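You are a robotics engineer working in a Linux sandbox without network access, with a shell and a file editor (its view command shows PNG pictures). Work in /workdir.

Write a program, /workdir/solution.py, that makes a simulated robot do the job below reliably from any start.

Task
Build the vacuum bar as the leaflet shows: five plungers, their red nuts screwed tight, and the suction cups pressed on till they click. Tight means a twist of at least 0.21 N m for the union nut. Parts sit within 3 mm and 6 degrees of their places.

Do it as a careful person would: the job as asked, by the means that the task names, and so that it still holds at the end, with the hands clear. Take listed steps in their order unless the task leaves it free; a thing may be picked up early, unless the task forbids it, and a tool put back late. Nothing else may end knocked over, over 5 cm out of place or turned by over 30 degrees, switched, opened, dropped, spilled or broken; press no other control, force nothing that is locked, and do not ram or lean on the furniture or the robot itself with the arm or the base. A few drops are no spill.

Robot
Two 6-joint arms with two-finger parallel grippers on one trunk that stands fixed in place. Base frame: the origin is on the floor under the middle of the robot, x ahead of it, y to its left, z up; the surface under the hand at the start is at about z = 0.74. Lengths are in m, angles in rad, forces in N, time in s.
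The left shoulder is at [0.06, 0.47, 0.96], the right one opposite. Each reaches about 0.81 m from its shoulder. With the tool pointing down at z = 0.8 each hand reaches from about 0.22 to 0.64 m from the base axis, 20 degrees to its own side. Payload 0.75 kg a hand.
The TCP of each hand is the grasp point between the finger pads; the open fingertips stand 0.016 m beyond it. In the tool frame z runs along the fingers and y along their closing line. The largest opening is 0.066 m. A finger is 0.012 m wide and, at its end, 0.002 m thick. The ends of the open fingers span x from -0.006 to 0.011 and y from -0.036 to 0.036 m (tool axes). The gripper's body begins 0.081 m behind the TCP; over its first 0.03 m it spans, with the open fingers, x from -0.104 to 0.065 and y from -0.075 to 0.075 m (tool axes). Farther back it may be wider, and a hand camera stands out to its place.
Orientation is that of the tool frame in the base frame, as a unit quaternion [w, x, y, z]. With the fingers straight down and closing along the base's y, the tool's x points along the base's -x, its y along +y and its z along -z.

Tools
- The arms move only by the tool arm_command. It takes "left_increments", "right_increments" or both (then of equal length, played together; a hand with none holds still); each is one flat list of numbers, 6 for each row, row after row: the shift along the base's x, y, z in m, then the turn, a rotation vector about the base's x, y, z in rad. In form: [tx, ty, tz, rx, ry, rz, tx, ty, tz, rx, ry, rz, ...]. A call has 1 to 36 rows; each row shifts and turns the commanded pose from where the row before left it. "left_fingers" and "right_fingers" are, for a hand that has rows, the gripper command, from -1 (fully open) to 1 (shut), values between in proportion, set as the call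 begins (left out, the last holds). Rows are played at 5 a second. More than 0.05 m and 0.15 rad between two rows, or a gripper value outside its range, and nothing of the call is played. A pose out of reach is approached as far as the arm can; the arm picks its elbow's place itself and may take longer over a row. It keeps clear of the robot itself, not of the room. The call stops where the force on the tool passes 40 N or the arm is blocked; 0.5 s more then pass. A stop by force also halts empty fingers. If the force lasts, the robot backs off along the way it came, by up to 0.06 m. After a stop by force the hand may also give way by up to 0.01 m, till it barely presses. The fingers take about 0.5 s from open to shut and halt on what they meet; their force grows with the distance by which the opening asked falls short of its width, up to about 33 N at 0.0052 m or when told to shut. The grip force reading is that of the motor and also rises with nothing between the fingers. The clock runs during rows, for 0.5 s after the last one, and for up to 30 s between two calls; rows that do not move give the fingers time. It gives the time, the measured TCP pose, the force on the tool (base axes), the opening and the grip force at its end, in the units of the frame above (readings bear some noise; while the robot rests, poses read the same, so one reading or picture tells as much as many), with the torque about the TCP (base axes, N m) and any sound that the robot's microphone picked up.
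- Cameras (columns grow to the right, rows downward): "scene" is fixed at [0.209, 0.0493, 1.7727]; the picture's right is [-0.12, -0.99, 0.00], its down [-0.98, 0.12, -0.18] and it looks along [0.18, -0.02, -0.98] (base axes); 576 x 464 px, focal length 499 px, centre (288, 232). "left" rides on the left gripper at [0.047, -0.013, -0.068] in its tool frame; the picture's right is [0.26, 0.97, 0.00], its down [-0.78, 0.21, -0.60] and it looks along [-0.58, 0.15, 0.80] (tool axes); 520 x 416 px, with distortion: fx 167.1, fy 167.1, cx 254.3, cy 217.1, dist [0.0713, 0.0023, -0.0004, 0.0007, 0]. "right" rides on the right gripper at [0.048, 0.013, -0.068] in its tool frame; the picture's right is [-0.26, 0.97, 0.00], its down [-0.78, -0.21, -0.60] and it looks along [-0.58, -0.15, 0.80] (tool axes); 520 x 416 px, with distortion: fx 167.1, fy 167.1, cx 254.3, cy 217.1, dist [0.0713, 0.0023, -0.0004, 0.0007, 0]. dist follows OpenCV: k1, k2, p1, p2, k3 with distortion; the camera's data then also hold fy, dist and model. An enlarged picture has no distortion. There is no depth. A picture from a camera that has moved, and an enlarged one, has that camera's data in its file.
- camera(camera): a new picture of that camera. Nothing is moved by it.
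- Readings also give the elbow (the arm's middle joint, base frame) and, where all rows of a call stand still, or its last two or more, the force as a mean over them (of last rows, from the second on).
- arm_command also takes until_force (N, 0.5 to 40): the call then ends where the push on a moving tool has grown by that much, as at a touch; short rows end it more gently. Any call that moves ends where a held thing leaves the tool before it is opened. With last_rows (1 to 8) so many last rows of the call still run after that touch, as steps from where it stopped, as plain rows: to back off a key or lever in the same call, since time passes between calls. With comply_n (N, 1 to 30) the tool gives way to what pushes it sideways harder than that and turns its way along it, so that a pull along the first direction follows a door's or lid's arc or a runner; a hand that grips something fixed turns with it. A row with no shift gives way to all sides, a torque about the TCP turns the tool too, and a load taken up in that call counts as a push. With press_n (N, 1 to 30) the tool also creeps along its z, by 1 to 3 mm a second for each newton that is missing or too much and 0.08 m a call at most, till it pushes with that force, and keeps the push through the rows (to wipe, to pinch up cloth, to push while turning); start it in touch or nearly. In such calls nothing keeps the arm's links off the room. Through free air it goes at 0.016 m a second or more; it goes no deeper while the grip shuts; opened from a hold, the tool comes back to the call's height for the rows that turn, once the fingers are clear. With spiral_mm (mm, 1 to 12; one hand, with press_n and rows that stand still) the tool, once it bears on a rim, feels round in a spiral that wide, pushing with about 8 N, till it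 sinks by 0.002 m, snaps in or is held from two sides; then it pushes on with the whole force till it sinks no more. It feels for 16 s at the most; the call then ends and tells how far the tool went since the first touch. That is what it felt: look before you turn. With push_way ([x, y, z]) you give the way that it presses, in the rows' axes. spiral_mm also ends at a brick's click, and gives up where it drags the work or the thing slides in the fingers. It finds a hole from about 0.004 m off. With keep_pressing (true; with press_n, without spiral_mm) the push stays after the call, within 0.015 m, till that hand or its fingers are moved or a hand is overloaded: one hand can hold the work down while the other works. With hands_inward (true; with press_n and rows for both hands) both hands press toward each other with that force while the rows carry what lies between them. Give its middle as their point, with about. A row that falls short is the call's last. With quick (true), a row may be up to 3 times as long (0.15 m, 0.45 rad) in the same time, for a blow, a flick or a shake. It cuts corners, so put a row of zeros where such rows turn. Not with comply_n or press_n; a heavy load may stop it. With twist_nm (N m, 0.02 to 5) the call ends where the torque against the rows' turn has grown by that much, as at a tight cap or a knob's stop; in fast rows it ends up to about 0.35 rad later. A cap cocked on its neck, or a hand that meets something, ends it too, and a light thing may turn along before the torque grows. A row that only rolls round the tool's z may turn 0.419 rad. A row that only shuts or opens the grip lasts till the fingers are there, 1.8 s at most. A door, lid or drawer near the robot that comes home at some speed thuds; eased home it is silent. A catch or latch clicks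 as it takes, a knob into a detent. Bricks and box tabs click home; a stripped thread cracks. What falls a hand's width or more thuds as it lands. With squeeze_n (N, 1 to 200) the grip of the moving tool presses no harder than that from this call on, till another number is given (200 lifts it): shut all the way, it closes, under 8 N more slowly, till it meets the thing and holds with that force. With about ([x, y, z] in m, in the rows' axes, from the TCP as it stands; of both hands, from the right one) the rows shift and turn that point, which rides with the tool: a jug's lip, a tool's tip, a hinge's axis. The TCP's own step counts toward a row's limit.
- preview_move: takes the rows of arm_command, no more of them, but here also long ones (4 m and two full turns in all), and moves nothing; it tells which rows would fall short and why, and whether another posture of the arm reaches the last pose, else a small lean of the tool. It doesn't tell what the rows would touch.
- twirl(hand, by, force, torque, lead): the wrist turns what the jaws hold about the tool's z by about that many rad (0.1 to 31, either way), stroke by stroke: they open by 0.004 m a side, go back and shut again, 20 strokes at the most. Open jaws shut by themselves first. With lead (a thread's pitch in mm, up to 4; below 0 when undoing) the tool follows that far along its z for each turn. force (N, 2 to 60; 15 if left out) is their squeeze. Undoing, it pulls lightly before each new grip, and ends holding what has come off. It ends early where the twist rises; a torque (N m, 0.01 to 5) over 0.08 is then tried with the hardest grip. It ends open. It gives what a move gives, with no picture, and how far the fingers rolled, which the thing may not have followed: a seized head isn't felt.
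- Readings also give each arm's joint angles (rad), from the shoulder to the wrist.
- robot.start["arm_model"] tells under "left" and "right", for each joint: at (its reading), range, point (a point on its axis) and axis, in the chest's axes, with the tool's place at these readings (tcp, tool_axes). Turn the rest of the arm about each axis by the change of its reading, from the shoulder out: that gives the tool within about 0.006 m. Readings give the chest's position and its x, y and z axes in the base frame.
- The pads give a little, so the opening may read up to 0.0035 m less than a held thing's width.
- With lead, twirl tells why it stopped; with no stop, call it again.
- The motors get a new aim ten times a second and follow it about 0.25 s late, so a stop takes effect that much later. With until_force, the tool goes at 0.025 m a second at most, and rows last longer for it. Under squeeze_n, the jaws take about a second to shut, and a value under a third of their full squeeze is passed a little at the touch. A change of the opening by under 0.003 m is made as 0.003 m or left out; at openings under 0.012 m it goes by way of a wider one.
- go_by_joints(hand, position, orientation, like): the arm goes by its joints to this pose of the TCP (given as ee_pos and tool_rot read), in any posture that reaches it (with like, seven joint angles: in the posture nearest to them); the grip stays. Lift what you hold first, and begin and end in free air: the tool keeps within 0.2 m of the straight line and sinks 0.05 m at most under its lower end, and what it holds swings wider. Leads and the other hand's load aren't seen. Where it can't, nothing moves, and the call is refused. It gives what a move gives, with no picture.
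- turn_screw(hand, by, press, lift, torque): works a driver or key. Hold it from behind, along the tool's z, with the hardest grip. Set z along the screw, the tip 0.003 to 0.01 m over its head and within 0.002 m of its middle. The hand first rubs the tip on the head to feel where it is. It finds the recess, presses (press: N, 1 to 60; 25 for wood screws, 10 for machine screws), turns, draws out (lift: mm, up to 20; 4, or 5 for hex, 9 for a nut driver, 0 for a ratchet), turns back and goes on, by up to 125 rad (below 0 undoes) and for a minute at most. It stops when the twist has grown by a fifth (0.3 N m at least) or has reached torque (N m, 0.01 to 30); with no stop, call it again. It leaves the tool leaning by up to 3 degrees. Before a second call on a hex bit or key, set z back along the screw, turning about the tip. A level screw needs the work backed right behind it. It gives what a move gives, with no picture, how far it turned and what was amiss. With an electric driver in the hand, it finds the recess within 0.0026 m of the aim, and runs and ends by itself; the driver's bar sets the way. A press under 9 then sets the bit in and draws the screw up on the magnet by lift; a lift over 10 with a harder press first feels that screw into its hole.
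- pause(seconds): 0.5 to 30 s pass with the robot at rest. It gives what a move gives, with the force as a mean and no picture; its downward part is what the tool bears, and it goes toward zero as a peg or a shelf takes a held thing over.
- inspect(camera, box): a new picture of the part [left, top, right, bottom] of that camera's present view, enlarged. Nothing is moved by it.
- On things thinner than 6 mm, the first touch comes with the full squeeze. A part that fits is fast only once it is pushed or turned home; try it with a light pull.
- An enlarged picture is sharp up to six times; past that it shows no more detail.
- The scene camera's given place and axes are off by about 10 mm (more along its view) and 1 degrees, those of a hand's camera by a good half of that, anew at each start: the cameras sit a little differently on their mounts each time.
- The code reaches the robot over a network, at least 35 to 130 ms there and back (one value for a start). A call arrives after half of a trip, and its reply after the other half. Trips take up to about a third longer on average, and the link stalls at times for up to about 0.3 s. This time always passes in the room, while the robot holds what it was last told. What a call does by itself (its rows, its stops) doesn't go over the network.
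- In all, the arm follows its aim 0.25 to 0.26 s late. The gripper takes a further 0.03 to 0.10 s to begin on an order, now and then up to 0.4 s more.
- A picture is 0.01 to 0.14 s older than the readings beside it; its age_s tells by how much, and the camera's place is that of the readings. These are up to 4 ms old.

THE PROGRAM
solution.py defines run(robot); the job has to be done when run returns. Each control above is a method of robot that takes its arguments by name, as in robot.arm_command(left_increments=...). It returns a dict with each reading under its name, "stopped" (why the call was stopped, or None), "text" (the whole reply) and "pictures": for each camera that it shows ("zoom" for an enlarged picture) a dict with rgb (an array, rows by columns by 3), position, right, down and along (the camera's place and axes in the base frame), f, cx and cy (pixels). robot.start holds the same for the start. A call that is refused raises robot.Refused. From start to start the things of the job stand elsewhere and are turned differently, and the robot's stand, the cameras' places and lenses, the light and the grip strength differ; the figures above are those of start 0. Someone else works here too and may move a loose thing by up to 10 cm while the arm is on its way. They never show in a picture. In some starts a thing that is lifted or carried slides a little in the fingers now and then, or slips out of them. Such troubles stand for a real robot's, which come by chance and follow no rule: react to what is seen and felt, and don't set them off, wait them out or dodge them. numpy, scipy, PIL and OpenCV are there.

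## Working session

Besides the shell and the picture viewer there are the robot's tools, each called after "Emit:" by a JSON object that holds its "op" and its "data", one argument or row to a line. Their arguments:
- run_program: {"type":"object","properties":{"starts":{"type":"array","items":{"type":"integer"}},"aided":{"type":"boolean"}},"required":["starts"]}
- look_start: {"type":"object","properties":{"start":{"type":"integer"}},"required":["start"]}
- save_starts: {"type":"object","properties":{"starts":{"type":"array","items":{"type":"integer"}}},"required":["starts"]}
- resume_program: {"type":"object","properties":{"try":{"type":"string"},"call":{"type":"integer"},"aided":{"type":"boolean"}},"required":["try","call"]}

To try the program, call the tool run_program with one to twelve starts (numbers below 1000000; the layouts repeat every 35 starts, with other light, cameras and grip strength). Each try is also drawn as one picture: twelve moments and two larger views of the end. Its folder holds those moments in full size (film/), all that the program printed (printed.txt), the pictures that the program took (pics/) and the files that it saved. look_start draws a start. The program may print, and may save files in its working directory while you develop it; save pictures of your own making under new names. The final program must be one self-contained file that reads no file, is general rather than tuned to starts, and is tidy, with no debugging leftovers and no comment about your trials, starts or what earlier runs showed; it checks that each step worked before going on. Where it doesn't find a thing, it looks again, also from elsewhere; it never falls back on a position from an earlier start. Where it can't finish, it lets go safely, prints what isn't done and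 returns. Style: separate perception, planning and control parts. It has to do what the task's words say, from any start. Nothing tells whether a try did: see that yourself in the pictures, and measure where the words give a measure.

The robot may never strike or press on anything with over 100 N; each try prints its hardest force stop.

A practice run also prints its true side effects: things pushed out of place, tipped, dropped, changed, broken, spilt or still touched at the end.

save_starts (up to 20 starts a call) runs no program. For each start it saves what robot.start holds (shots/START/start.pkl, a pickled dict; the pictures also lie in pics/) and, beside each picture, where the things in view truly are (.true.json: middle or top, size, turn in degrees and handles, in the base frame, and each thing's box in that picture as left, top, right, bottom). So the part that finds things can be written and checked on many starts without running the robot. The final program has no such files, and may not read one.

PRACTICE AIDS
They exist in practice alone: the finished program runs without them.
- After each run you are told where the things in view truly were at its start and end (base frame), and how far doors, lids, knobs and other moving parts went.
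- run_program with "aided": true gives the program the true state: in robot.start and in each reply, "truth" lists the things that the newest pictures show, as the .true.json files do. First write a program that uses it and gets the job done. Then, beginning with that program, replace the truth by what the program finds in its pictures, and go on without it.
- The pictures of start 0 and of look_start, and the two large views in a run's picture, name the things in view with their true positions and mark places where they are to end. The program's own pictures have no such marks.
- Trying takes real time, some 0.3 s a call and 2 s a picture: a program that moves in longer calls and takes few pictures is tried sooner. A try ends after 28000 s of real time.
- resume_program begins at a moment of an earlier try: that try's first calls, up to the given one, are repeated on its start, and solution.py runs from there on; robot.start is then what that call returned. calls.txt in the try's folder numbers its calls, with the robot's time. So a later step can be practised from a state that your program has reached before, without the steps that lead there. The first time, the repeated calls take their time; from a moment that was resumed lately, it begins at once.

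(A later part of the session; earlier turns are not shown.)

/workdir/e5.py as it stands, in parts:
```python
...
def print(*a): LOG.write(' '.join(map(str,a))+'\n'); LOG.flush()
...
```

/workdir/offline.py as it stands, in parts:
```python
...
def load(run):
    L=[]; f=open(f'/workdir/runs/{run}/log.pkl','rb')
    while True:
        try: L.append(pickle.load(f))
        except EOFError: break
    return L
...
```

```bash
cd /workdir && cat src/k_plan.py src/m_control.py x1.py x3.py harness.py build.sh dev.py offline.py py
```

```text
# ======================================================================
# Planning
# ======================================================================

def pointing(azimuth, tilt):
    """The tool's axes with the fingers leaning toward an azimuth and the camera on the low side."""
    return about_z(azimuth) @ about_y(np.pi - tilt)


def hold_pose(held, target, closing):
    """The tool's pose that has a held body at the target, the fingers closing along a direction."""
    R = axes_of(target.axis, closing) @ axes_of(held.axis, Y).T
    return Pose(target.foot - R @ held.foot, R)


def grasp_of(shape, lean, height, depth):
    """A body in the tool's frame: its axis leans from the fingers' and at `height` lies `depth` past the TCP."""
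    axis = -np.array([np.sin(lean), 0, np.cos(lean)])
    return Body(shape, np.array([2 * MM, 0, depth]) - height * axis, axis)


# ======================================================================
# Control
# ======================================================================

class Hand:
    """Moves one arm. The poses that it takes and tells are true ones, as the world has them.

    Friction makes each joint trail its aim. The hand keeps track of that lead, and
    puts it on the other side whenever a joint is to turn back.
    """
    PLAY = np.array([2.5, 11, 6, 5, 5, 2.5]) * 1e-3
    ROWS_PER_CALL = 36

    def __init__(self, robot, world, name):
        self.robot, self.world, self.name = robot, world, name
        self.arm = world.arms[name]
        self.reply = robot.start
        self.lead = np.zeros(6)
        self.held = None  # the body in the fingers, in the tool's frame

    def reading(self, key):
        return np.array(self.reply[f"{self.name}_{key}"])

    @property
    def angles(self):
        return self.reading("joint angles")[Arm.JOINTS] * self.arm.mirror

    @property
    def gap(self):
        return float(self.reading("finger_gap"))

    @property
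    def pose(self):
        return self.world.tool(self.name, self.angles)

    @property
    def camera(self):
        return self.world.camera(self.name, self.angles)

    def take(self, reply):
        before, self.reply = self.angles, reply
        self.world.note_move(self.name, self.angles - before)

    def readings_at(self, pose):
        """What the joints will read when the tool is truly at a pose."""
        angles = self.arm.angles(pose)
        return angles - self.world.joint_errors(self.name, angles)

    def command(self, rows, gap=None, **options):
        options[f"{self.name}_increments"] = [float(value) for value in np.ravel(rows)]
        if gap is not None:
            options[f"{self.name}_fingers"] = float(np.clip(1 - 2 * gap / MAX_GAP, -1, 1))
        self.take(self.robot.arm_command(**options))

    def rows(self, first, second):
        """Rows that take the aim from one set of joint angles to another, by way of those between."""
        step = self.arm.pose(first).step_to(self.arm.pose(second))
        if length(step[:3]) < 0.048 and length(step[3:]) < 0.145 and np.abs(second - first).max() < 0.2:
            return [step]
        middle = (first + second) / 2
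        return self.rows(first, middle) + self.rows(middle, second)

    def play(self, path, rest=0, **options):
        """Follows a path of joint readings. False if the robot stopped on the way."""
        steps, leads = np.array([self.angles] + list(path)), [self.lead]
        for step in np.diff(steps, axis=0):
            leads.append(np.clip(leads[-1] + 8 * step, -self.PLAY, self.PLAY))
        aims = steps + leads
        rows = [row for pair in zip(aims, aims[1:]) for row in self.rows(*pair)] + [np.zeros(6)] * rest
        for first in range(0, len(rows), self.ROWS_PER_CALL):
            self.command(rows[first:first + self.ROWS_PER_CALL], **options)
            if self.reply["stopped"] or "out of reach" in self.reply["text"]:
                self.lead = np.zeros(6)
                return False
        stuck = np.clip(aims[-1] - self.angles, -self.PLAY, self.PLAY)
        self.lead = np.where(np.abs(steps[-1] - steps[0]) > 0.03, leads[-1], stuck)
        return True

    def move(self, pose, pace=0.03, **options):
        """Goes straight to a pose, by at most `pace` a row, and slows toward the end."""
        here = self.pose
        step = here.step_to(pose)
        count = int(1.5 * max(length(step[:3]) / pace, length(step[3:]) / 0.11)) + 1
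        shares = np.sin(np.linspace(0, np.pi / 2, count + 1)[1:])
        return self.play([self.readings_at(here.toward(pose, share)) for share in shares], **options)

    def miss(self, pose, point):
        """By how much a point of the tool falls short of where a pose would have it."""
        return pose.out(point) - self.pose.out(point)

    def settle(self, pose, tolerance, point=np.zeros(3), tries=4):
        """Goes to a pose, and corrects till a point of the tool is within the tolerance, seen from above."""
        for _ in range(tries):
            miss = self.miss(pose, point)
            if length(miss[:2]) < tolerance and abs(miss[2]) < 2 * tolerance:
                return True
            self.move(pose)
        return length(self.miss(pose, point)[:2]) < tolerance

    def grip(self, gap, rest=1, **options):
        self.command(np.zeros((rest, 6)), gap, **options)


def view_pose(side, x, y, azimuth, tilt, distance=0.3):
    R = pointing(side * azimuth * DEG, tilt * DEG)
    return Pose(np.array([x, side * y, TABLE_Z]) - distance * R[:, 2], R)
def go(hand, pose):
    hand.play([hand.readings_at(pose)], rest=2)
def setup(robot):
    world = World({name: Arm(robot.start, name) for name in HANDS})
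    hands = {name: Hand(robot, world, name) for name in HANDS}
    eyes = {name: Eye(robot, world, hands[name]) for name in HANDS}
    return world, hands, eyes
def park(hand):
    side = 1 if hand.name == 'left' else -1
    go(hand, Pose([0.33, side * 0.5, 1.05], pointing(0, 0.2)))
def survey(world, hands, eyes):
    park(hands['right'])
    for name, side in (('left', 1), ('right', -1)):
        hand, eye = hands[name], eyes[name]
        for k, spec in enumerate([(0.53, 0.1, 0, 25, 0.32), (0.36, 0.1, -30, 10, 0.25), (0.62, 0.12, -35, 30, 0.27), (0.6, 0.33, -60, 25, 0.25), (0.38, 0.35, 30, 10, 0.25)]):
            goal = view_pose(side, *spec); go(hand, goal); show(hand, 'view', goal)
            if k == 0: log('calib', eye.calibrate(), world.state[world.slots[name][12:15]] * 1000)
            view = eye.wide()
            if k == 0 or not world.bar_known: log('bar', eye.sight_bar(view), world.state[world.bar] * [1000, 1000, 1 / DEG])
            t = time.process_time(); eye.scan(view)
            log('scan', ''.join(p.shape.name[0] for p in world.loose), 'cpu', time.process_time() - t, 'off', world.state[world.slots[name][:6]] / DEG, 'table', world.table_z * 1000)
        park(hand)
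def report(world, truth):
    names = {'spring plunger': PLUNGER, 'union nut': NUT, 'suction cup': CUP}
    for p in world.loose:
        b = world.body(p); c = b.point(b.shape.height / 2)
        T = [np.array(t['centre']) for t in truth if names.get(t['name']) is p.shape]
        log(p.shape.name, c * 1000, b.axis, min((c - t for t in T), key=length) * 1000 if T else '')
    log('bar', world.state[world.bar] * [1000, 1000, 1 / DEG], [(t['centre'], t['yaw']) for t in truth if t['name'] == 'vacuum bar'])
def nearest(world, shape, xy):
    return min((p for p in world.loose if p.shape is shape), key=lambda p: length(world.body(p).foot[:2] - xy))
def radial(hand, p): return np.arctan2(*(p - hand.arm.shoulder)[1::-1])
def lift(hand, z=0.95):
    P = hand.pose; G = P.shifted((z - P.p[2]) * UP); s = hand.arm.stretch(G)
    if length(s) > 0.59: G = G.shifted(-unit(s * [1, 1, 0]) * (length(s) - 0.59) * 1.05)
    hand.move(G)
def over(hand, goal, z=0.95):
    G = goal.shifted((z - goal.p[2]) * UP); s = hand.arm.stretch(G)
    if length(s) > 0.59: G = G.shifted(-unit(s * [1, 1, 0]) * (length(s) - 0.59) * 1.05)
    hand.play([hand.readings_at(G)]); hand.move(goal)
def heldinfo(hand, tag, ref):
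    b = hand.held; log(tag, 'held dfoot', (b.foot - ref.foot) * 1000, 'dmark', (b.mark - ref.mark) * 1000, 'lean', rotvec(rot_between(ref.axis, b.axis)) / DEG)
def pick(hand, eye, part, grasp, az, gap=0.04, **kw):
    world = hand.world
    G = lambda: hold_pose(grasp, world.body(part), heading(az + np.pi / 2))
    hand.grip(gap)
    over(hand, G().shifted(0.05 * UP)); show(hand, 'hover', G().shifted(0.05 * UP))
    b = world.body(part).foot; world.loosen(part.slots[:2], [0.001] * 2)
    log('sight', eye.sight(part), (world.body(part).foot - b) * 1000)
    hand.move(G().shifted(0.004 * UP)); show(hand, 'near', G().shifted(0.004 * UP))
    b = world.body(part).foot; log('sight', eye.sight(part), (world.body(part).foot - b) * 1000)
    hand.settle(G(), 0.0008); show(hand, 'at', G())
    hand.grip(0, rest=3, **kw); show(hand, 'shut', G())
    hand.held = world.body(part).seen_from(hand.pose); heldinfo(hand, 'by pose', grasp)
    log(eye.sight_held()); heldinfo(hand, 'on table', grasp)
    world.loose.remove(part)
    lift(hand); show(hand, 'lifted')
    log(eye.sight_held()); heldinfo(hand, 'lifted', grasp)
def insert(hand, eye, socket, az, grasp):
    world = hand.world
    G = lambda h: hold_pose(hand.held, Body(PLUNGER, world.body(socket).point(SOCKET.height + h)), heading(az + np.pi / 2))
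    over(hand, G(0.02)); show(hand, 'hover', G(0.02)); world.loosen(world.bar[:2], [0.001] * 2)
    for h in (0.02, 0.004):
        hand.settle(G(h), 0.0006 if h < 0.01 else 0.003, hand.held.foot); show(hand, 'h', G(h))
        b = world.body(socket).foot; log('sight', eye.sight(socket), (world.body(socket).foot - b) * 1000, eye.sight_held()); heldinfo(hand, 'held', grasp)
        log('tip off', (hand.pose.out(hand.held.foot) - world.body(socket).point(SOCKET.height)) * 1000)
    for h in (0.001, -0.003, -0.008, -0.013, -0.017, -0.019):
        hand.move(G(h), 0.003); show(hand, 'down %.0f' % (h * 1000), G(h))
        off = hand.pose.out(hand.held.foot) - world.body(socket).point(SOCKET.height); log('tip off', off * 1000)
        if h in (-0.003, -0.019): eye.zoom([hand.camera.into(world.body(socket).point(0.025))], 0.03)
        if off[2] - h > 0.004: break
    hand.grip(0.035, rest=3); hand.held = None; show(hand, 'open')
    socket.stack.append((PLUNGER, 0.00175))
    p = world.add_part(world.stack(socket)[0], 0.0015); b = world.body(p).foot
    log('stack', eye.sight(p, [world.body(socket)]), (world.body(p).foot - b) * 1000)
    lift(hand)
@guarded
def run(robot):
    world, hands, eyes = setup(robot)
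    survey(world, hands, eyes)
    checkpoint((world, hands, eyes), 'survey')
    hand, eye = hands['left'], eyes['left']
    for xy, k, lean in (((0.349, 0.181), 4, 0), ((0.3, 0.062), 2, 35), ((0.38, 0.322), 3, 20)):
        part = nearest(world, PLUNGER, xy); grasp = grasp_of(PLUNGER, lean * DEG, 0.043, 0.008 if lean else 0.003)
        pick(hand, eye, part, grasp, radial(hand, world.body(part).foot))
        checkpoint((world, hands, eyes), 'picked')
        insert(hand, eye, world.sockets[k], radial(hand, world.body(world.sockets[k]).foot), grasp)
        checkpoint((world, hands, eyes), 'inserted')
# ---------------- development harness ----------------
import pickle, time, traceback, os, sys
np.set_printoptions(precision=1, suppress=True, linewidth=220, formatter={'float': lambda v: '%.1f' % v})
_LOG = open('out.txt', 'w')
CALLS = [0]
def log(*a):
    _LOG.write('[%d] ' % CALLS[0] + ' '.join(('%.2f' % v if isinstance(v, float) else str(v)) for v in a) + '\n'); _LOG.flush()
class Spy:
    def __init__(s, robot):
        s.robot = robot; s.start = robot.start; s.Refused = robot.Refused; s.f = open('log.pkl', 'wb'); s.truth = robot.start.get('truth')
        pickle.dump(('start', {}, robot.start), s.f)
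    def __getattr__(s, name):
        if name.startswith('__'): raise AttributeError(name)
        def call(**kw):
            r = getattr(s.robot, name)(**kw); CALLS[0] += 1
            q = dict(r); q['pictures'] = {c: {k: v for k, v in p.items() if k != 'rgb'} for c, p in r.get('pictures', {}).items()}
            pickle.dump((name, kw, q), s.f); s.f.flush()
            if r.get('truth'): s.truth = r['truth']
            return r
        return call
def overlay(view, bodies, hidden=None, size=300, text=''):
    px = [Outline(view, b, hidden).pixels for b in bodies]; A = np.vstack(px)
    if not len(A): return
    c = (A.min(0) + A.max(0)) / 2; r = (A.max(0) - A.min(0)).max() * 0.65 + 8
    s = size / 2 / r; M = np.array([[-s, 0, size / 2 + s * c[0]], [0, -s, size / 2 + s * c[1]]])
    im = cv2.warpAffine((255 * (view.rgb[..., ::-1] / 255.) ** 0.75).astype(np.uint8), M, (size, size), flags=cv2.INTER_CUBIC)
    for p in -A * s + M[:, 2]: cv2.circle(im, tuple(np.round(p * 16).astype(int)), 10, (255, 0, 255), -1, cv2.LINE_AA, 4)
    cv2.putText(im, text, (2, 12), 0, 0.42, (0, 255, 255), 1, cv2.LINE_AA)
    return im
_locate = locate
_N = [0]
def locate(view, guesses, reach, depth_spread, lean_spread=0.0, hidden=None, **kw):
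    fit = _locate(view, guesses, reach, depth_spread, lean_spread, hidden, **kw)
    if fit is not None and view.f > 200:
        _N[0] += 1
        im = overlay(view, [fit.body], hidden, text='%d %s %.2f %.2f' % (CALLS[0], fit.body.shape.name, fit.score, fit.share))
        if im is not None: cv2.imwrite('fit_%04d_%04d.jpg' % (CALLS[0], _N[0]), im)
    return fit
def show(hand, tag='', goal=None):
    r = hand.reply; P = hand.pose
    e = '' if goal is None else 'miss %s %s' % (P.step_to(goal)[:3] * 1000, P.step_to(goal)[3:] / DEG)
    log(tag, hand.name[0], 'p', P.p * 1000, e, 'F', hand.reading('contact_force'), 'Tz %.2f' % (hand.reading('wrist_torque') @ P.R[:, 2]), 'gap %.1f' % (hand.gap * 1000), 'gf', r[hand.name + '_finger_force'], r['stopped'] or '', *[k + '=' + str(v) for k, v in r.items() if not k.startswith(('left_', 'right_', 'chest', 'pictures', 'text', 'stopped', 'truth', 'left joints', 'right joints', 'arm_model'))])
class _Keep(pickle.Pickler):
    def persistent_id(s, o):
        if isinstance(o, Spy): return 'robot'
        if isinstance(o, Shape): return o.name
    def reducer_override(s, o):
        if isinstance(o, type) and globals().get(o.__name__) is o and o.__module__ == __name__: return (eval, ('__import__("builtins").SOL[%r]' % o.__name__,))
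        return NotImplemented
def checkpoint(obj, tag):
    with open('state_%d.pkl' % CALLS[0], 'wb') as f: _Keep(f).dump((CALLS[0], obj))
    log('CHECKPOINT', tag)
def restore(path, robot):
    import builtins; builtins.SOL = globals()
    u = pickle.Unpickler(open(path, 'rb'))
    class U(pickle.Unpickler):
        def persistent_load(s, k): return robot if k == 'robot' else {x.name: x for x in (PLUNGER, NUT, CUP, SOCKET)}[k]
    CALLS[0], obj = U(open(path, 'rb')).load()
    return obj
def guarded(f):
    def run(robot):
        try: f(Spy(robot))
        except Exception: log('CRASH', traceback.format_exc()); print('crash')
    return run
#!/bin/sh
# build.sh -> final program;  build.sh exp.py -> program + harness + experiment
cd /workdir
if [ -n "$1" ]; then cat src/[a-z]_*.py harness.py "$@" > solution.py; else cat src/[a-z]_*.py > solution.py; fi
python3 -m py_compile solution.py && wc -l solution.py
import glob,pickle,json,time
for f in sorted(glob.glob('/workdir/src/[a-y]_*.py')): exec(compile(open(f).read(),f,'exec'))
np.set_printoptions(precision=2,suppress=True,linewidth=200)
from mont import mont
def draw(view,bodies,hidden=None,crop=True,size=460,gain=0.75):
    px=[Outline(view,b,hidden).pixels for b in bodies]; A=np.vstack(px) if px else np.zeros((0,2))
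    if crop and len(A): c=(A.min(0)+A.max(0))/2; r=(A.max(0)-A.min(0)).max()*0.6+6
    else: c=view.size/2; r=view.size.max()/2
    s=size/2/r; M=np.array([[s,0,size/2-s*c[0]],[0,s,size/2-s*c[1]]])
    im=cv2.warpAffine((255*(view.rgb[...,::-1]/255.)**gain).astype(np.uint8),M,(size,size),flags=cv2.INTER_CUBIC)
    for p in A*s+M[:,2]: cv2.circle(im,tuple(np.round(p*16).astype(int)),14,(255,0,255),-1,cv2.LINE_AA,4)
    return im
exec(open('/workdir/dev.py').read())
import os
def load(run):
    L=[]; f=open(f'/workdir/runs/{run}/log.pkl','rb')
    while True:
        try: L.append(pickle.load(f))
        except EOFError: break
    return L
class Replay:
    """gives back logged pictures"""
    def __init__(s,run):
        s.run=run; s.L=load(run); s.start=s.L[0][2]
        files=sorted(glob.glob(f'/workdir/runs/{run}/pics/*.png'),key=lambda p:int(os.path.basename(p).split('_')[0])); files=[p for p in files if not os.path.basename(p).startswith('000')]
        idx=[i for i,l in enumerate(s.L) if i and l[2].get('pictures')]
        s.files=dict(zip(idx,files)); assert len(idx)==len(files),(len(idx),len(files))
    def view(s,i):
        p=dict(list(s.L[i][2]['pictures'].values())[0]); p['rgb']=cv2.imread(s.files[i])[...,::-1]; return View(p)
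    def reply(s,i):
        while 'left_ee_pos' not in s.L[i][2]: i-=1
        return s.L[i][2]
#!/bin/sh
cd /workdir; OMP_NUM_THREADS=1 PYTHONPATH=/workdir:$PYTHONPATH exec python3 "$@"
```

View /workdir/start0/pics/000_scene.png

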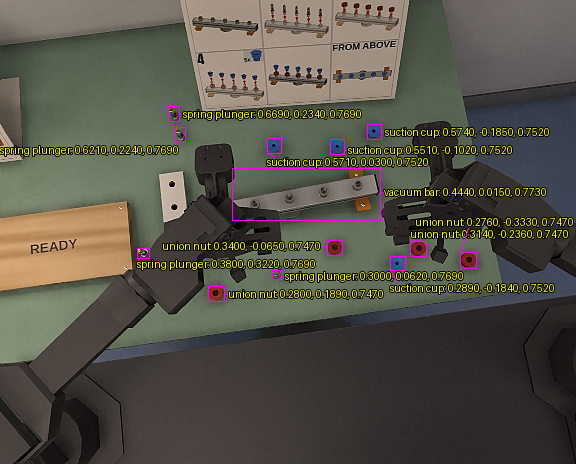

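```bash
cd /workdir && cat runs/010_start0/out.txt | cut -c1-220 | tail -110; tail -5 runs/010_start0/calls.txt; cat runs/010_start0/printed.txt | head; ls runs/010_start0 | head -80
```

```text
[75] sight True [-1.0 -1.1 -0.1]
[76] near l p [355.1 179.0 790.6] miss [-0.4 -2.4 -1.0] [-0.0 -0.0 -0.1] F [0.8 -0.2 2.4] Tz -0.05 gap 40.0 gf 0.00  t=70.5
[77] sight True [0.0 -0.0 -0.0]
[81] at l p [354.9 175.6 785.8] miss [-0.1 0.9 -0.3] [0.2 -0.0 -0.3] F [2.8 -2.5 -0.3] Tz 0.04 gap 40.0 gf 0.00  t=74.1
[82] shut l p [354.7 175.4 785.8] miss [0.1 1.1 -0.3] [0.2 -0.1 -0.2] F [2.7 -1.9 -0.5] Tz 0.03 gap 10.4 gf 33.40  t=75.6
[82] by pose held dfoot [0.8 1.0 0.2] dmark [0.7 0.9 0.2] lean [-0.2 0.1 0.0]
[83] True
[83] on table held dfoot [-0.2 0.7 0.8] dmark [-0.1 0.1 0.8] lean [-0.9 -0.1 0.0]
[84] lifted l p [356.7 175.6 944.6]  F [1.5 -0.9 -5.2] Tz 0.00 gap 10.4 gf 33.10  t=78.2
[85] True
[85] lifted held dfoot [-0.2 0.7 1.0] dmark [-0.2 0.1 1.0] lean [-0.8 -0.0 0.0]
[85] CHECKPOINT picked
[87] hover l p [442.2 150.0 875.1] miss [0.5 1.9 -2.6] [0.1 -0.2 0.1] F [0.2 -0.3 3.7] Tz 0.02 gap 10.4 gf 32.80  t=81.3
[87] h l p [442.2 150.0 875.1] miss [0.5 1.9 -2.6] [0.1 -0.2 0.1] F [0.2 -0.3 3.7] Tz 0.02 gap 10.4 gf 32.80  t=81.3
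[89] sight True [-0.5 -0.4 -0.0] True
[89] held held dfoot [-0.2 0.6 1.0] dmark [-0.2 0.1 1.0] lean [-0.7 0.0 0.0]
[89] tip off [-0.0 -1.4 22.6]
[90] h l p [442.0 151.3 856.7] miss [0.2 0.2 -0.1] [-0.2 0.3 0.2] F [0.3 -1.1 2.4] Tz -0.02 gap 10.4 gf 33.40  t=82.5
[92] sight True [-0.2 -0.1 0.0] True
[92] held held dfoot [-0.2 0.6 1.1] dmark [-0.3 0.1 1.1] lean [-0.7 0.1 0.0]
[92] tip off [0.4 0.1 4.2]
[93] down 1 l p [440.5 151.2 853.3] miss [1.5 0.2 0.3] [-0.0 -0.1 0.2] F [-1.4 1.0 1.2] Tz 0.06 gap 10.4 gf 32.90  t=83.9
[93] tip off [-1.6 -0.2 0.7]
[94] down -3 l p [442.3 151.1 849.5] miss [-0.3 0.3 0.2] [0.0 0.4 0.2] F [0.5 -2.2 4.0] Tz 0.02 gap 10.4 gf 32.70  t=85.0
[94] tip off [0.7 -0.3 -3.2]
[96] down -8 l p [442.4 151.0 843.2] miss [-0.4 0.5 1.5] [0.2 0.2 -0.2] F [-2.0 1.9 1.0] Tz 0.00 gap 10.4 gf 32.90  t=86.3
[96] tip off [0.6 -0.7 -9.5]
[97] down -13 l p [442.9 151.0 838.8] miss [-0.9 0.4 0.9] [0.3 0.4 0.1] F [3.4 -2.5 3.1] Tz -0.07 gap 10.4 gf 33.00  t=87.4
[97] tip off [1.3 -0.6 -13.9]
[98] down -17 l p [442.6 151.3 836.3] miss [-0.6 0.1 -0.7] [0.1 0.2 0.1] F [-2.8 2.3 2.5] Tz 0.00 gap 10.4 gf 33.10  t=88.4
[98] tip off [0.8 -0.2 -16.4]
[99] down -19 l p [442.4 151.4 834.6] miss [-0.5 0.0 -0.9] [0.0 0.1 0.1] F [0.0 1.3 7.8] Tz 0.01 gap 10.4 gf 32.90  t=89.5
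[99] tip off [0.5 -0.0 -18.1]
[101] open l p [441.2 151.2 830.8]  F [0.3 0.6 3.9] Tz 0.07 gap 34.6 gf 0.10  t=91.0
[102] stack True [-0.3 0.4 -0.0]
[103] CHECKPOINT inserted
[106] hover l p [300.7 66.4 843.0] miss [1.6 -2.9 -2.7] [0.3 0.4 0.1] F [1.9 -0.9 3.8] Tz -0.08 gap 39.4 gf 0.20  t=98.6
[107] sight True [0.1 -0.6 -0.0]
[108] near l p [301.4 62.7 793.8] miss [1.0 0.2 0.4] [-0.4 -0.1 0.2] F [-2.3 5.5 3.8] Tz -0.02 gap 39.4 gf 0.10  t=100.1
[109] sight True [-0.1 -0.1 -0.0]
[113] at l p [301.3 63.0 788.8] miss [1.0 -0.1 1.4] [-0.2 0.2 0.4] F [2.0 -4.2 -4.1] Tz -0.06 gap 39.4 gf 0.00  t=107.8 left hand out of reach, approached as far as the arm can=row 1 (row 1: joint 6 at its end (1 is at t
[114] shut l p [300.9 63.7 788.2] miss [1.4 -0.8 2.0] [-0.2 -0.0 0.2] F [1.9 -4.2 -0.1] Tz -0.08 gap 10.4 gf 33.30  t=109.3
[114] by pose held dfoot [-2.5 0.7 -0.7] dmark [-2.4 0.8 -0.8] lean [0.1 -0.2 -0.1]
[115] True
[115] on table held dfoot [-3.3 0.3 -0.5] dmark [-3.0 0.2 -0.7] lean [-0.1 -0.6 0.1]
[116] lifted l p [301.7 65.9 947.3]  F [1.1 -1.0 -5.1] Tz 0.02 gap 10.4 gf 33.60  t=114.9
[117] True
[117] lifted held dfoot [-3.4 0.3 -0.4] dmark [-3.0 0.2 -0.7] lean [-0.1 -0.6 0.1]
[117] CHECKPOINT picked
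[119] hover l p [441.8 14.5 875.1] miss [1.9 1.8 -1.1] [0.5 0.2 0.1] F [1.0 -0.8 3.3] Tz -0.06 gap 10.4 gf 33.30  t=117.9
[119] h l p [441.8 14.5 875.1] miss [1.9 1.8 -1.1] [0.5 0.2 0.1] F [1.0 -0.8 3.3] Tz -0.06 gap 10.4 gf 33.30  t=117.9
[121] sight True [-0.0 0.3 0.0] True
[121] held held dfoot [-3.3 0.2 -0.4] dmark [-3.0 0.2 -0.7] lean [-0.0 -0.5 0.0]
[121] tip off [-1.7 -2.7 21.4]
[125] h l p [442.8 16.7 857.1] miss [0.9 -0.0 0.9] [-0.1 -0.4 0.0] F [0.7 -0.3 -2.3] Tz -0.00 gap 10.4 gf 33.20  t=121.7
[127] sight True [-0.1 -0.2 -0.0] True
[127] held held dfoot [-3.2 0.3 -0.4] dmark [-3.0 0.2 -0.6] lean [-0.1 -0.3 0.0]
[127] tip off [-1.1 0.6 2.8]
[128] down 1 l p [445.0 15.3 858.3] miss [-1.5 1.3 -3.2] [0.4 0.3 -0.2] F [1.4 -1.1 3.4] Tz -0.04 gap 10.4 gf 33.00  t=123.0
[128] tip off [1.8 -1.6 4.3]
[129] down -3 l p [443.5 16.4 851.7] miss [0.0 0.2 -0.7] [0.5 -0.0 -0.3] F [1.7 -2.4 4.0] Tz 0.10 gap 10.4 gf 32.80  t=124.4
[129] tip off [-0.0 -0.6 -2.3]
[131] down -8 l p [444.1 15.4 846.9] miss [-0.6 1.2 -0.8] [-0.0 0.5 0.3] F [-1.1 1.3 2.6] Tz 0.07 gap 10.4 gf 32.90  t=125.8
[131] tip off [1.0 -1.1 -7.1]
[132] down -13 l p [443.9 16.3 841.9] miss [-0.5 0.3 -0.8] [0.2 0.2 0.0] F [2.6 -1.8 3.6] Tz 0.02 gap 10.4 gf 33.00  t=127.0
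[132] tip off [0.6 -0.4 -12.1]
[133] down -17 l p [444.2 16.3 837.7] miss [-0.7 0.3 -0.7] [0.4 0.3 -0.2] F [3.9 -4.0 3.2] Tz -0.05 gap 10.4 gf 32.50  t=128.2
[133] tip off [0.9 -0.6 -16.3]
[134] down -19 l p [443.6 15.7 837.0] miss [-0.1 0.8 -2.0] [0.3 0.2 -0.2] F [-2.4 5.5 6.4] Tz -0.03 gap 10.4 gf 32.90  t=129.3
[134] tip off [0.3 -1.1 -17.0]
[136] open l p [439.8 14.4 832.5]  F [-1.8 1.9 2.7] Tz 0.07 gap 35.5 gf 0.10  t=130.9
[137] stack True [-0.1 -0.9 -0.0]
[138] CHECKPOINT inserted
[141] hover l p [382.6 319.2 840.3] miss [2.7 2.2 0.4] [0.1 -0.0 0.5] F [0.4 0.1 4.1] Tz 0.06 gap 40.5 gf 0.00  t=138.3
[142] sight True [-0.5 -0.8 -0.0]
[143] near l p [383.5 319.9 794.7] miss [1.3 0.6 -0.0] [-0.3 -0.4 0.2] F [1.5 0.0 3.0] Tz -0.06 gap 40.5 gf 0.00  t=139.7
[144] sight True [-0.1 -0.1 -0.1]
[145] at l p [384.5 320.8 790.2] miss [0.3 -0.4 0.3] [0.1 0.3 -0.1] F [1.2 -1.1 3.2] Tz 0.06 gap 40.5 gf 0.00  t=140.7
[146] shut l p [384.4 321.0 789.9] miss [0.4 -0.6 0.7] [0.2 0.2 -0.4] F [-1.9 0.5 3.6] Tz -0.06 gap 10.4 gf 33.60  t=142.2
[146] by pose held dfoot [-0.6 -0.3 -0.5] dmark [-0.7 -0.3 -0.5] lean [-0.1 0.2 0.0]
[147] True
[147] on table held dfoot [-1.5 -0.1 0.3] dmark [-1.5 0.2 0.3] lean [0.4 -0.0 -0.1]
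[148] lifted l p [385.1 320.8 948.6]  F [1.2 -0.7 -4.6] Tz 0.04 gap 10.4 gf 33.40  t=144.8
[149] True
[149] lifted held dfoot [-1.5 -0.1 0.2] dmark [-1.5 0.2 0.2] lean [0.3 -0.1 -0.1]
[149] CHECKPOINT picked
[151] hover l p [440.6 85.7 875.6] miss [1.4 -1.1 0.7] [0.3 0.0 -0.3] F [0.1 0.2 3.3] Tz -0.05 gap 10.4 gf 32.70  t=148.9
[151] h l p [440.6 85.7 875.6] miss [1.4 -1.1 0.7] [0.3 0.0 -0.3] F [0.1 0.2 3.3] Tz -0.05 gap 10.4 gf 32.70  t=148.9
[153] sight True [0.0 -0.5 0.0] True
[153] held held dfoot [-1.5 0.0 0.3] dmark [-1.5 0.2 0.3] lean [0.2 0.0 -0.1]
[153] tip off [-1.4 1.5 19.2]
[154] h l p [441.6 84.6 860.8] miss [0.5 -0.4 -0.5] [0.1 -0.0 -0.3] F [0.8 -1.1 2.3] Tz -0.03 gap 10.4 gf 32.90  t=150.1
[156] sight True [-0.2 0.2 0.0] True
[156] held held dfoot [-1.5 0.0 0.4] dmark [-1.6 0.2 0.4] lean [0.3 0.2 -0.1]
[156] tip off [-0.1 0.0 4.7]
[157] down 1 l p [441.8 84.7 855.8] miss [-0.2 -0.3 1.6] [-0.3 -0.1 0.2] F [1.0 -1.1 2.4] Tz -0.07 gap 10.4 gf 32.80  t=151.5
[157] tip off [0.0 0.6 -0.6]
[158] down -3 l p [442.5 84.0 852.6] miss [-0.9 0.5 0.8] [-0.0 0.2 0.3] F [1.8 -2.2 3.2] Tz 0.06 gap 10.4 gf 33.10  t=152.5
[158] tip off [1.0 -0.4 -3.8]
[160] down -8 l p [442.0 84.1 847.9] miss [-0.3 0.3 0.5] [0.3 0.3 0.1] F [3.4 -2.5 3.0] Tz 0.09 gap 10.4 gf 32.90  t=153.9
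[160] tip off [0.5 -0.6 -8.5]
[161] down -13 l p [442.5 84.5 843.9] miss [-0.8 -0.1 -0.5] [0.0 0.3 0.1] F [-0.6 0.0 2.2] Tz -0.07 gap 10.4 gf 32.80  t=155.2
[161] tip off [1.0 0.1 -12.5]
[162] down -17 l p [442.2 84.2 839.9] miss [-0.5 0.3 -0.5] [0.4 0.4 -0.1] F [3.3 -2.1 4.4] Tz 0.07 gap 10.4 gf 33.00  t=156.4
[162] tip off [0.9 -0.6 -16.4]
[163] down -19 l p [441.9 84.6 839.0] miss [-0.2 -0.1 -1.6] [0.4 0.1 -0.2] F [-3.5 4.3 4.5] Tz 0.04 gap 10.4 gf 33.20  t=157.4
[163] tip off [0.4 -0.2 -17.4]
[165] open l p [439.6 86.0 834.0]  F [-2.6 2.3 1.0] Tz -0.01 gap 35.5 gf 0.10  t=159.0
[166] stack True [0.3 -0.1 -0.0]
[167] CHECKPOINT inserted
163 157.4 s arm_command
164 157.6 s inspect
165 159.0 s arm_command
166 159.2 s inspect
167 161.1 s arm_command
calls.txt
film
film.png
fit_0010_0001.jpg
fit_0010_0002.jpg
fit_0011_0003.jpg
fit_0011_0004.jpg
fit_0012_0005.jpg
fit_0012_0006.jpg
fit_0013_0007.jpg
fit_0013_0008.jpg
fit_0014_0009.jpg
fit_0014_0010.jpg
fit_0015_0011.jpg
fit_0015_0012.jpg
fit_0018_0013.jpg
fit_0018_0014.jpg
fit_0019_0015.jpg
fit_0019_0016.jpg
fit_0020_0017.jpg
fit_0020_0018.jpg
fit_0021_0019.jpg
fit_0021_0020.jpg
fit_0022_0021.jpg
fit_0022_0022.jpg
fit_0025_0023.jpg
fit_0025_0024.jpg
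fit_0026_0025.jpg
fit_0026_0026.jpg
fit_0027_0027.jpg
fit_0027_0028.jpg
fit_0030_0029.jpg
fit_0030_0030.jpg
fit_0033_0031.jpg
fit_0033_0032.jpg
fit_0034_0033.jpg
fit_0034_0034.jpg
fit_0044_0035.jpg
fit_0044_0036.jpg
fit_0045_0037.jpg
fit_0045_0038.jpg
fit_0046_0039.jpg
fit_0046_0040.jpg
fit_0047_0041.jpg
fit_0047_0042.jpg
fit_0050_0043.jpg
fit_0050_0044.jpg
fit_0051_0045.jpg
fit_0051_0046.jpg
fit_0052_0047.jpg
fit_0052_0048.jpg
fit_0055_0049.jpg
fit_0055_0050.jpg
fit_0056_0051.jpg
fit_0056_0052.jpg
fit_0057_0053.jpg
fit_0057_0054.jpg
fit_0058_0055.jpg
fit_0058_0056.jpg
fit_0059_0057.jpg
fit_0059_0058.jpg
fit_0062_0059.jpg
fit_0062_0060.jpg
fit_0063_0061.jpg
fit_0063_0062.jpg
fit_0064_0063.jpg
fit_0064_0064.jpg
fit_0065_0065.jpg
fit_0065_0066.jpg
fit_0066_0067.jpg
fit_0066_0068.jpg
fit_0069_0069.jpg
fit_0069_0070.jpg
fit_0070_0071.jpg
fit_0070_0072.jpg
fit_0075_0073.jpg
fit_0077_0074.jpg
fit_0083_0075.jpg
fit_0085_0076.jpg
fit_0088_0077.jpg
```

```bash
cd /workdir && ./py -c "
from offline import *
L=load('010_start0')
for i in range(110,115):
    print(i,L[i][0],L[i][1]); print(L[i][2]['text'][:1500]); print()
s=L[0][2]
for n in ('left','right'):
    print(n, np.array(s['arm_model'][n]['range']).round(3).tolist())
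print(s.keys())
"; cat shots/0/pics/*scene*.true.json | python3 -c "
import json,sys
d=json.load(sys.stdin)
for t in d if isinstance(d,list) else d.get('things',d): print(t)"
```

```text
110 arm_command {'left_increments': [0.0016954646953874497, 0.0012306691729123687, -0.0003539214939664026, 0.00417465297851777, -0.00705928470921443, 0.005885748602961237, 0.001751998977815028, 0.0009152119039285006, -0.00014256008157420563, 0.0023633891545650617, -0.007615873376192385, 0.005540813346970385, 0.0017388976433669323, 0.0005874345795884028, 4.857274685188262e-05, 0.0005510539862879421, -0.007855819874649223, 0.005006788056975534, 0.0016581415397843857, 0.00025973614117674737, 0.00021298499431288143, -0.0011959878996389353, -0.0077767429794661416, 0.004308456980799808, 0.0015141651251802668, -5.574259357059297e-05, 0.0003453436091107598, -0.002815206517612476, -0.007388189240070031, 0.003476063122888182, 0.0013136402683292525, -0.00034756873858468595, 0.00044164455998962904, -0.004250147861895069, -0.006711035434142997, 0.0025440405181910855, 0.0010651808713306177, -0.000605431665731973, 0.0004993287483848752, -0.00545240253535968, -0.005776475530807932, 0.0015496201930653816, 0.0007789809681473248, -0.0008205068084705669, 0.0005173406694756189, -0.006383233093328058, -0.00462463839688219, 0.000531365538651087, 0.0004664012249408489, -0.0009857560993643544, 0.0004961289812522862, -0.007014805705663803, -0.0033028957123602282, -0.000472305786133271, 0.00013952043370607514, -0.0010961548488360173, 0.00043759037032076176, -0.007330987724395279, -0.001863930290130489, -0.0014245571240241802, -0.00018933040354773834, -0.00114883786784363, 0.0003449602296621279, -0.007327689895245356, -0.00036364284901850314, -0.0022914719145987403, -0.000508033483857695, -0.001143160855989589, 0.00022265560762013692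, -0.0070127495964261615, 0.0011410199858749547, -0.0030432481927855667, -0.0008051315574829632, -0.0010806763913433215, 7.607757834415807e-05, -0.006405368945885693, 0.002594232215816967, -0.0036552067338218412, -0.0010702407081808474, -0.0009650271395977711, -8.861843777219214e-05, -0.005535138226082167, 0.003943367089881027, -0.004108579200676977, -0.0012944136798284656, -0.0008017620221910104, -0.0002647748555819618, -0.004440690214013544, 0.005140910303887465, -0.004391051866712421, -0.0014704410455829708, -0.0005980839277683336, -0.00044549643126190475, -0.0031680441206862185, 0.006146138092677132, -0.004497050427836839]}
t: 104.3
left_ee_pos: [0.3154, 0.0579, 0.798]
left_tool_rot: [0.281, 0.434, 0.841, -0.157]
left_contact_force: [0.5, 0.4, 1.9]
left_wrist_torque: [-0.04, -0.01, 0.05]
left_finger_gap: 0.0394
left_finger_force: 0.1
left_joint angles: [1.026, 0.469, 0.0, 2.051, -2.545, 0.04, 2.608]
left_elbow: [0.158, 0.3081, 1.2012]
right_ee_pos: [0.3283, -0.4995, 1.051]
right_tool_rot: [0.091, 0.004, 0.996, 0.004]
right_contact_force: [0.3, 0.4, -0.6]
right_wrist_torque: [-0.01, -0.01, 0.02]
right_finger_gap: 0.0657
right_finger_force: 0.0
right_joint angles: [-0.131, -0.412, 0.0, 2.021, 0.031, 1.354, -0.127]
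right_elbow: [-0.0049, -0.461, 1.2588]
left joints allow a turn about the tool's z of: [6.109, -0.349]
chest position: [0.0001, -0.0001, 0.96]
chest axes: [[1.0, 0.0, 0.0], [0.0, 1.0, 0.0], [0.0, 0.0, 1.0]]

111 arm_command {'left_increments': [9.941402491780993e-05, -1.2194818142380326e-06, 0.0007759034221727079, -0.003972404946946885, -0.0016942396073258135, -0.0036116024626071143, -8.811659251078963e-05, -4.185231796847988e-05, 0.0007310106184397203, -0.004032460062129356, -0.0008870483415438198, -0.004128044121056411, -0.00028113551849467955, -5.761282158776859e-05, 0.0006690908346045354, -0.003951442864643288, -3.1577526929039816e-05, -0.004620460584785479, -0.00047529133858431605, -4.6732822816086816e-05, 0.000590824780516086, -0.00372384331042992, 0.000853712993743936, -0.005075627576023286]}
t: 106.2
left_ee_pos: [0.3117, 0.0578, 0.7965]
left_tool_rot: [0.279, 0.443, 0.837, -0.161]
left_contact_force: [1.8, -3.1, -0.5]
left_wrist_torque: [-0.08, -0.03, 0.06]
left_finger_gap: 0.0394
left_finger_force: 0.0
left_joint angles: [1.026, 0.471, 0.0, 2.061, -2.906, 0.047, 2.955]
left_elbow: [0.1578, 0.3079, 1.2]
right_ee_pos: [0.3283, -0.4995, 1.0511]
right_tool_rot: [0.091, 0.004, 0.996, 0.004]
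right_contact_force: [0.8, -0.2, -0.3]
right_wrist_torque: [0.0, 0.02, -0.01]
right_finger_gap: 0.0657
right_finger_force: 0.0
right_joint angles: [-0.131, -0.412, 0.0, 2.021, 0.031, 1.354, -0.127]
right_elbow: [-0.0049, -0.461, 1.2588]
left joints allow a turn about the tool's z of: [6.109, -0.175]
chest position: [0.0001, -0.0001, 0.96]
chest axes: [[1.0, 0.0, 0.0], [0.0, 1.0, 0.0], [0.0, 0.0, 1.0]]

112 arm_command {'left_increments': [0.0027591929578902885, -0.0011202985668737342, 0.006866452638669918, -0.01632818254887239, -0.003962525444911561, 0.0010327600551234143]}
t: 107.0
left_ee_pos: [0.3116, 0.0579, 0.7964]
left_tool_rot: [0.28, 0.445, 0.836, -0.16]
left_contact_force: [1.4, -2.7, -0.3]
left_wrist_torque: [-0.06, 0.02, 0.06]
left_finger_gap: 0.0394
left_finger_force: 0.0
left_joint angles: [1.026, 0.471, 0.0, 2.061, -2.913, 0.047, 2.958]
left_elbow: [0.1578, 0.3079, 1.2]
left hand out of reach, approached as far as the arm can: row 1 (row 1: joint 6 at its end (1 is at the shoulder); short by 0.007 m and 0.017 rad)
right_ee_pos: [0.3283, -0.4995, 1.0511]
right_tool_rot: [0.091, 0.004, 0.996, 0.004]
right_contact_force: [0.8, 0.2, 0.4]
right_wrist_torque: [-0.02, -0.02, 0.01]
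right_finger_gap: 0.0657
right_finger_force: 0.0
right_joint angles: [-0.131, -0.412, 0.0, 2.021, 0.031, 1.354, -0.127]
right_elbow: [-0.0049, -0.461, 1.2588]
left joints allow a turn about the tool's z of: [6.109, -0.349]
chest position: [0.0001, -0.0001, 0.96]
chest axes: [[1.0, 0.0, 0.0], [0.0, 1.0, 0.0], [0.0, 0.0, 1.0]]

113 arm_command {'left_increments': [0.0031710930140767535, 0.0009970806710852265, 0.005713461787966723, -0.015408815233145023, -0.0034796354687477715, 0.005424949394355702]}
t: 107.8
left_ee_pos: [0.3128, 0.0587, 0.7959]
left_tool_rot: [0.28, 0.445, 0.835, -0.162]
left_contact_force: [2.0, -4.2, -4.1]
left_wrist_torque: [-0.15, -0.09, 0.07]
left_finger_gap: 0.0394
left_finger_force: 0.0
left_joint angles: [1.021, 0.471, 0.0, 2.063, -3.035, 0.051, 3.075]
left_elbow: [0.1591, 0.3092, 1.1999]
left hand out of reach, approached as far as the arm can: row 1 (row 1: joint 6 at its end (1 is at the shoulder); short by 0.005 m and 0.017 rad)
right_ee_pos: [0.3283, -0.4995, 1.0511]
right_tool_rot: [0.091, 0.004, 0.996, 0.004]
right_contact_force: [0.6, 0.1, -0.1]
right_wrist_torque: [-0.07, 0.0, 0.02]
right_finger_gap: 0.0657
right_finger_force: 0.1
right_joint angles: [-0.131, -0.412, 0.0, 2.021, 0.031, 1.354, -0.127]
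right_elbow: [-0.0049, -0.461, 1.2588]
left joints allow a turn about the tool's z of: [6.109, -0.349]
chest position: [0.0001, -0.0001, 0.96]
chest axes: [[1.0, 0.0, 0.0], [0.0, 1.0, 0.0], [0.0, 0.0, 1.0]]

114 arm_command {'left_increments': [0.0, 0.0, 0.0, 0.0, 0.0, 0.0, 0.0, 0.0, 0.0, 0.0, 0.0, 0.0, 0.0, 0.0, 0.0, 0.0, 0.0, 0.0], 'left_fingers': 1.0}
t: 109.3
left_ee_pos: [0.3128, 0.0597, 0.7958]
left_tool_rot: [0.279, 0.442, 0.837, -0.162]
left_contact_force: [1.9, -4.2, -0.1]
left_mean force: [2.29, -4.48, -0.93]
left_wrist_torque: [0.06, 0.1, 0.06]
left_finger_gap: 0.0104
left_finger_force: 33.3
left_joint angles: [1.021, 0.471, 0.0, 2.065, -3.032, 0.051, 3.077]
left_elbow: [0.1591, 0.3092, 1.1999]
right_ee_pos: [0.3282, -0.4995, 1.0511]
right_tool_rot: [0.091, 0.004, 0.996, 0.004]
right_contact_force: [2.2, 0.1, 0.0]
right_mean force: [1.19, -0.19, 0.04]
right_wrist_torque: [-0.07, -0.01, -0.02]
right_finger_gap: 0.0657
right_finger_force: 0.1
right_joint angles: [-0.131, -0.412, 0.0, 2.021, 0.031, 1.354, -0.127]
right_elbow: [-0.0049, -0.461, 1.2588]
left joints allow a turn about the tool's z of: [6.109, -0.349]
chest position: [0.0001, -0.0001, 0.96]
chest axes: [[1.0, 0.0, 0.0], [0.0, 1.0, 0.0], [0.0, 0.0, 1.0]]

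left [[-3.054, 3.054], [-1.815, 1.222], [0.0, 0.0], [0.035, 3.107], [-3.054, 3.054], [-1.833, 2.199], [-3.054, 3.054]]
right [[-3.054, 3.054], [-1.815, 1.222], [0.0, 0.0], [0.035, 3.107], [-3.054, 3.054], [-1.833, 2.199], [-3.054, 3.054]]
dict_keys(['stopped', 'text', 't', 'left_ee_pos', 'left_tool_rot', 'left_contact_force', 'left_wrist_torque', 'left_finger_gap', 'left_finger_force', 'left_joint angles', 'left_elbow', 'right_ee_pos', 'right_tool_rot', 'right_contact_force', 'right_wrist_torque', 'right_finger_gap', 'right_finger_force', 'right_joint angles', 'right_elbow', 'chest position', 'chest axes', 'truth', 'pictures', 'arm_model'])
{'name': 'vacuum bar', 'centre': [0.444, 0.015, 0.773], 'size': [0.366, 0.09, 0.066], 'yaw': -87.0, 'tilt': 0, 'foot_top_z': [0.74, 0.806], 'box': [232, 168, 380, 220]}
{'name': 'spring plunger', 'centre': [0.3, 0.062, 0.769], 'size': [0.018, 0.018, 0.058], 'yaw': -174.0, 'tilt': 0, 'foot_top_z': [0.74, 0.798], 'box': [272, 270, 281, 279]}
{'name': 'spring plunger', 'centre': [0.621, 0.224, 0.769], 'size': [0.018, 0.018, 0.058], 'yaw': -70.0, 'tilt': 0, 'foot_top_z': [0.74, 0.798], 'box': [175, 127, 185, 141]}
{'name': 'spring plunger', 'centre': [0.38, 0.322, 0.769], 'size': [0.018, 0.018, 0.058], 'yaw': 131.0, 'tilt': 0, 'foot_top_z': [0.74, 0.798], 'box': [137, 248, 149, 258]}
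{'name': 'spring plunger', 'centre': [0.669, 0.234, 0.769], 'size': [0.018, 0.018, 0.058], 'yaw': 10.0, 'tilt': 0, 'foot_top_z': [0.74, 0.798], 'box': [168, 106, 179, 121]}
{'name': 'spring plunger', 'centre': [0.349, 0.181, 0.769], 'size': [0.018, 0.018, 0.058], 'yaw': 105.0, 'tilt': 0, 'foot_top_z': [0.74, 0.798]}
{'name': 'union nut', 'centre': [0.28, 0.189, 0.747], 'size': [0.03, 0.029, 0.014], 'yaw': 119.0, 'tilt': 0, 'foot_top_z': [0.74, 0.754], 'box': [208, 286, 224, 301]}
{'name': 'suction cup', 'centre': [0.535, -0.317, 0.752], 'size': [0.03, 0.03, 0.025], 'yaw': 138.0, 'tilt': 0, 'foot_top_z': [0.74, 0.765]}
{'name': 'union nut', 'centre': [0.371, -0.33, 0.747], 'size': [0.03, 0.029, 0.014], 'yaw': 79.0, 'tilt': 0, 'foot_top_z': [0.74, 0.754]}
{'name': 'suction cup', 'centre': [0.289, -0.184, 0.752], 'size': [0.03, 0.03, 0.025], 'yaw': -104.0, 'tilt': 0, 'foot_top_z': [0.74, 0.765], 'box': [390, 256, 405, 270]}
{'name': 'union nut', 'centre': [0.34, -0.065, 0.747], 'size': [0.03, 0.029, 0.014], 'yaw': 23.0, 'tilt': 0, 'foot_top_z': [0.74, 0.754], 'box': [327, 240, 342, 255]}
{'name': 'suction cup', 'centre': [0.574, -0.185, 0.752], 'size': [0.03, 0.03, 0.025], 'yaw': 173.0, 'tilt': 0, 'foot_top_z': [0.74, 0.765], 'box': [367, 124, 381, 139]}
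{'name': 'union nut', 'centre': [0.314, -0.236, 0.747], 'size': [0.03, 0.029, 0.014], 'yaw': 9.0, 'tilt': 0, 'foot_top_z': [0.74, 0.754], 'box': [410, 241, 426, 256]}
{'name': 'suction cup', 'centre': [0.571, 0.03, 0.752], 'size': [0.03, 0.03, 0.025], 'yaw': -174.0, 'tilt': 0, 'foot_top_z': [0.74, 0.765], 'box': [267, 138, 281, 153]}
{'name': 'union nut', 'centre': [0.276, -0.333, 0.747], 'size': [0.03, 0.029, 0.014], 'yaw': -157.0, 'tilt': 0, 'foot_top_z': [0.74, 0.754], 'box': [460, 252, 476, 268]}
{'name': 'suction cup', 'centre': [0.551, -0.102, 0.752], 'size': [0.03, 0.03, 0.025], 'yaw': 20.0, 'tilt': 0, 'foot_top_z': [0.74, 0.765], 'box': [330, 139, 344, 154]}
```

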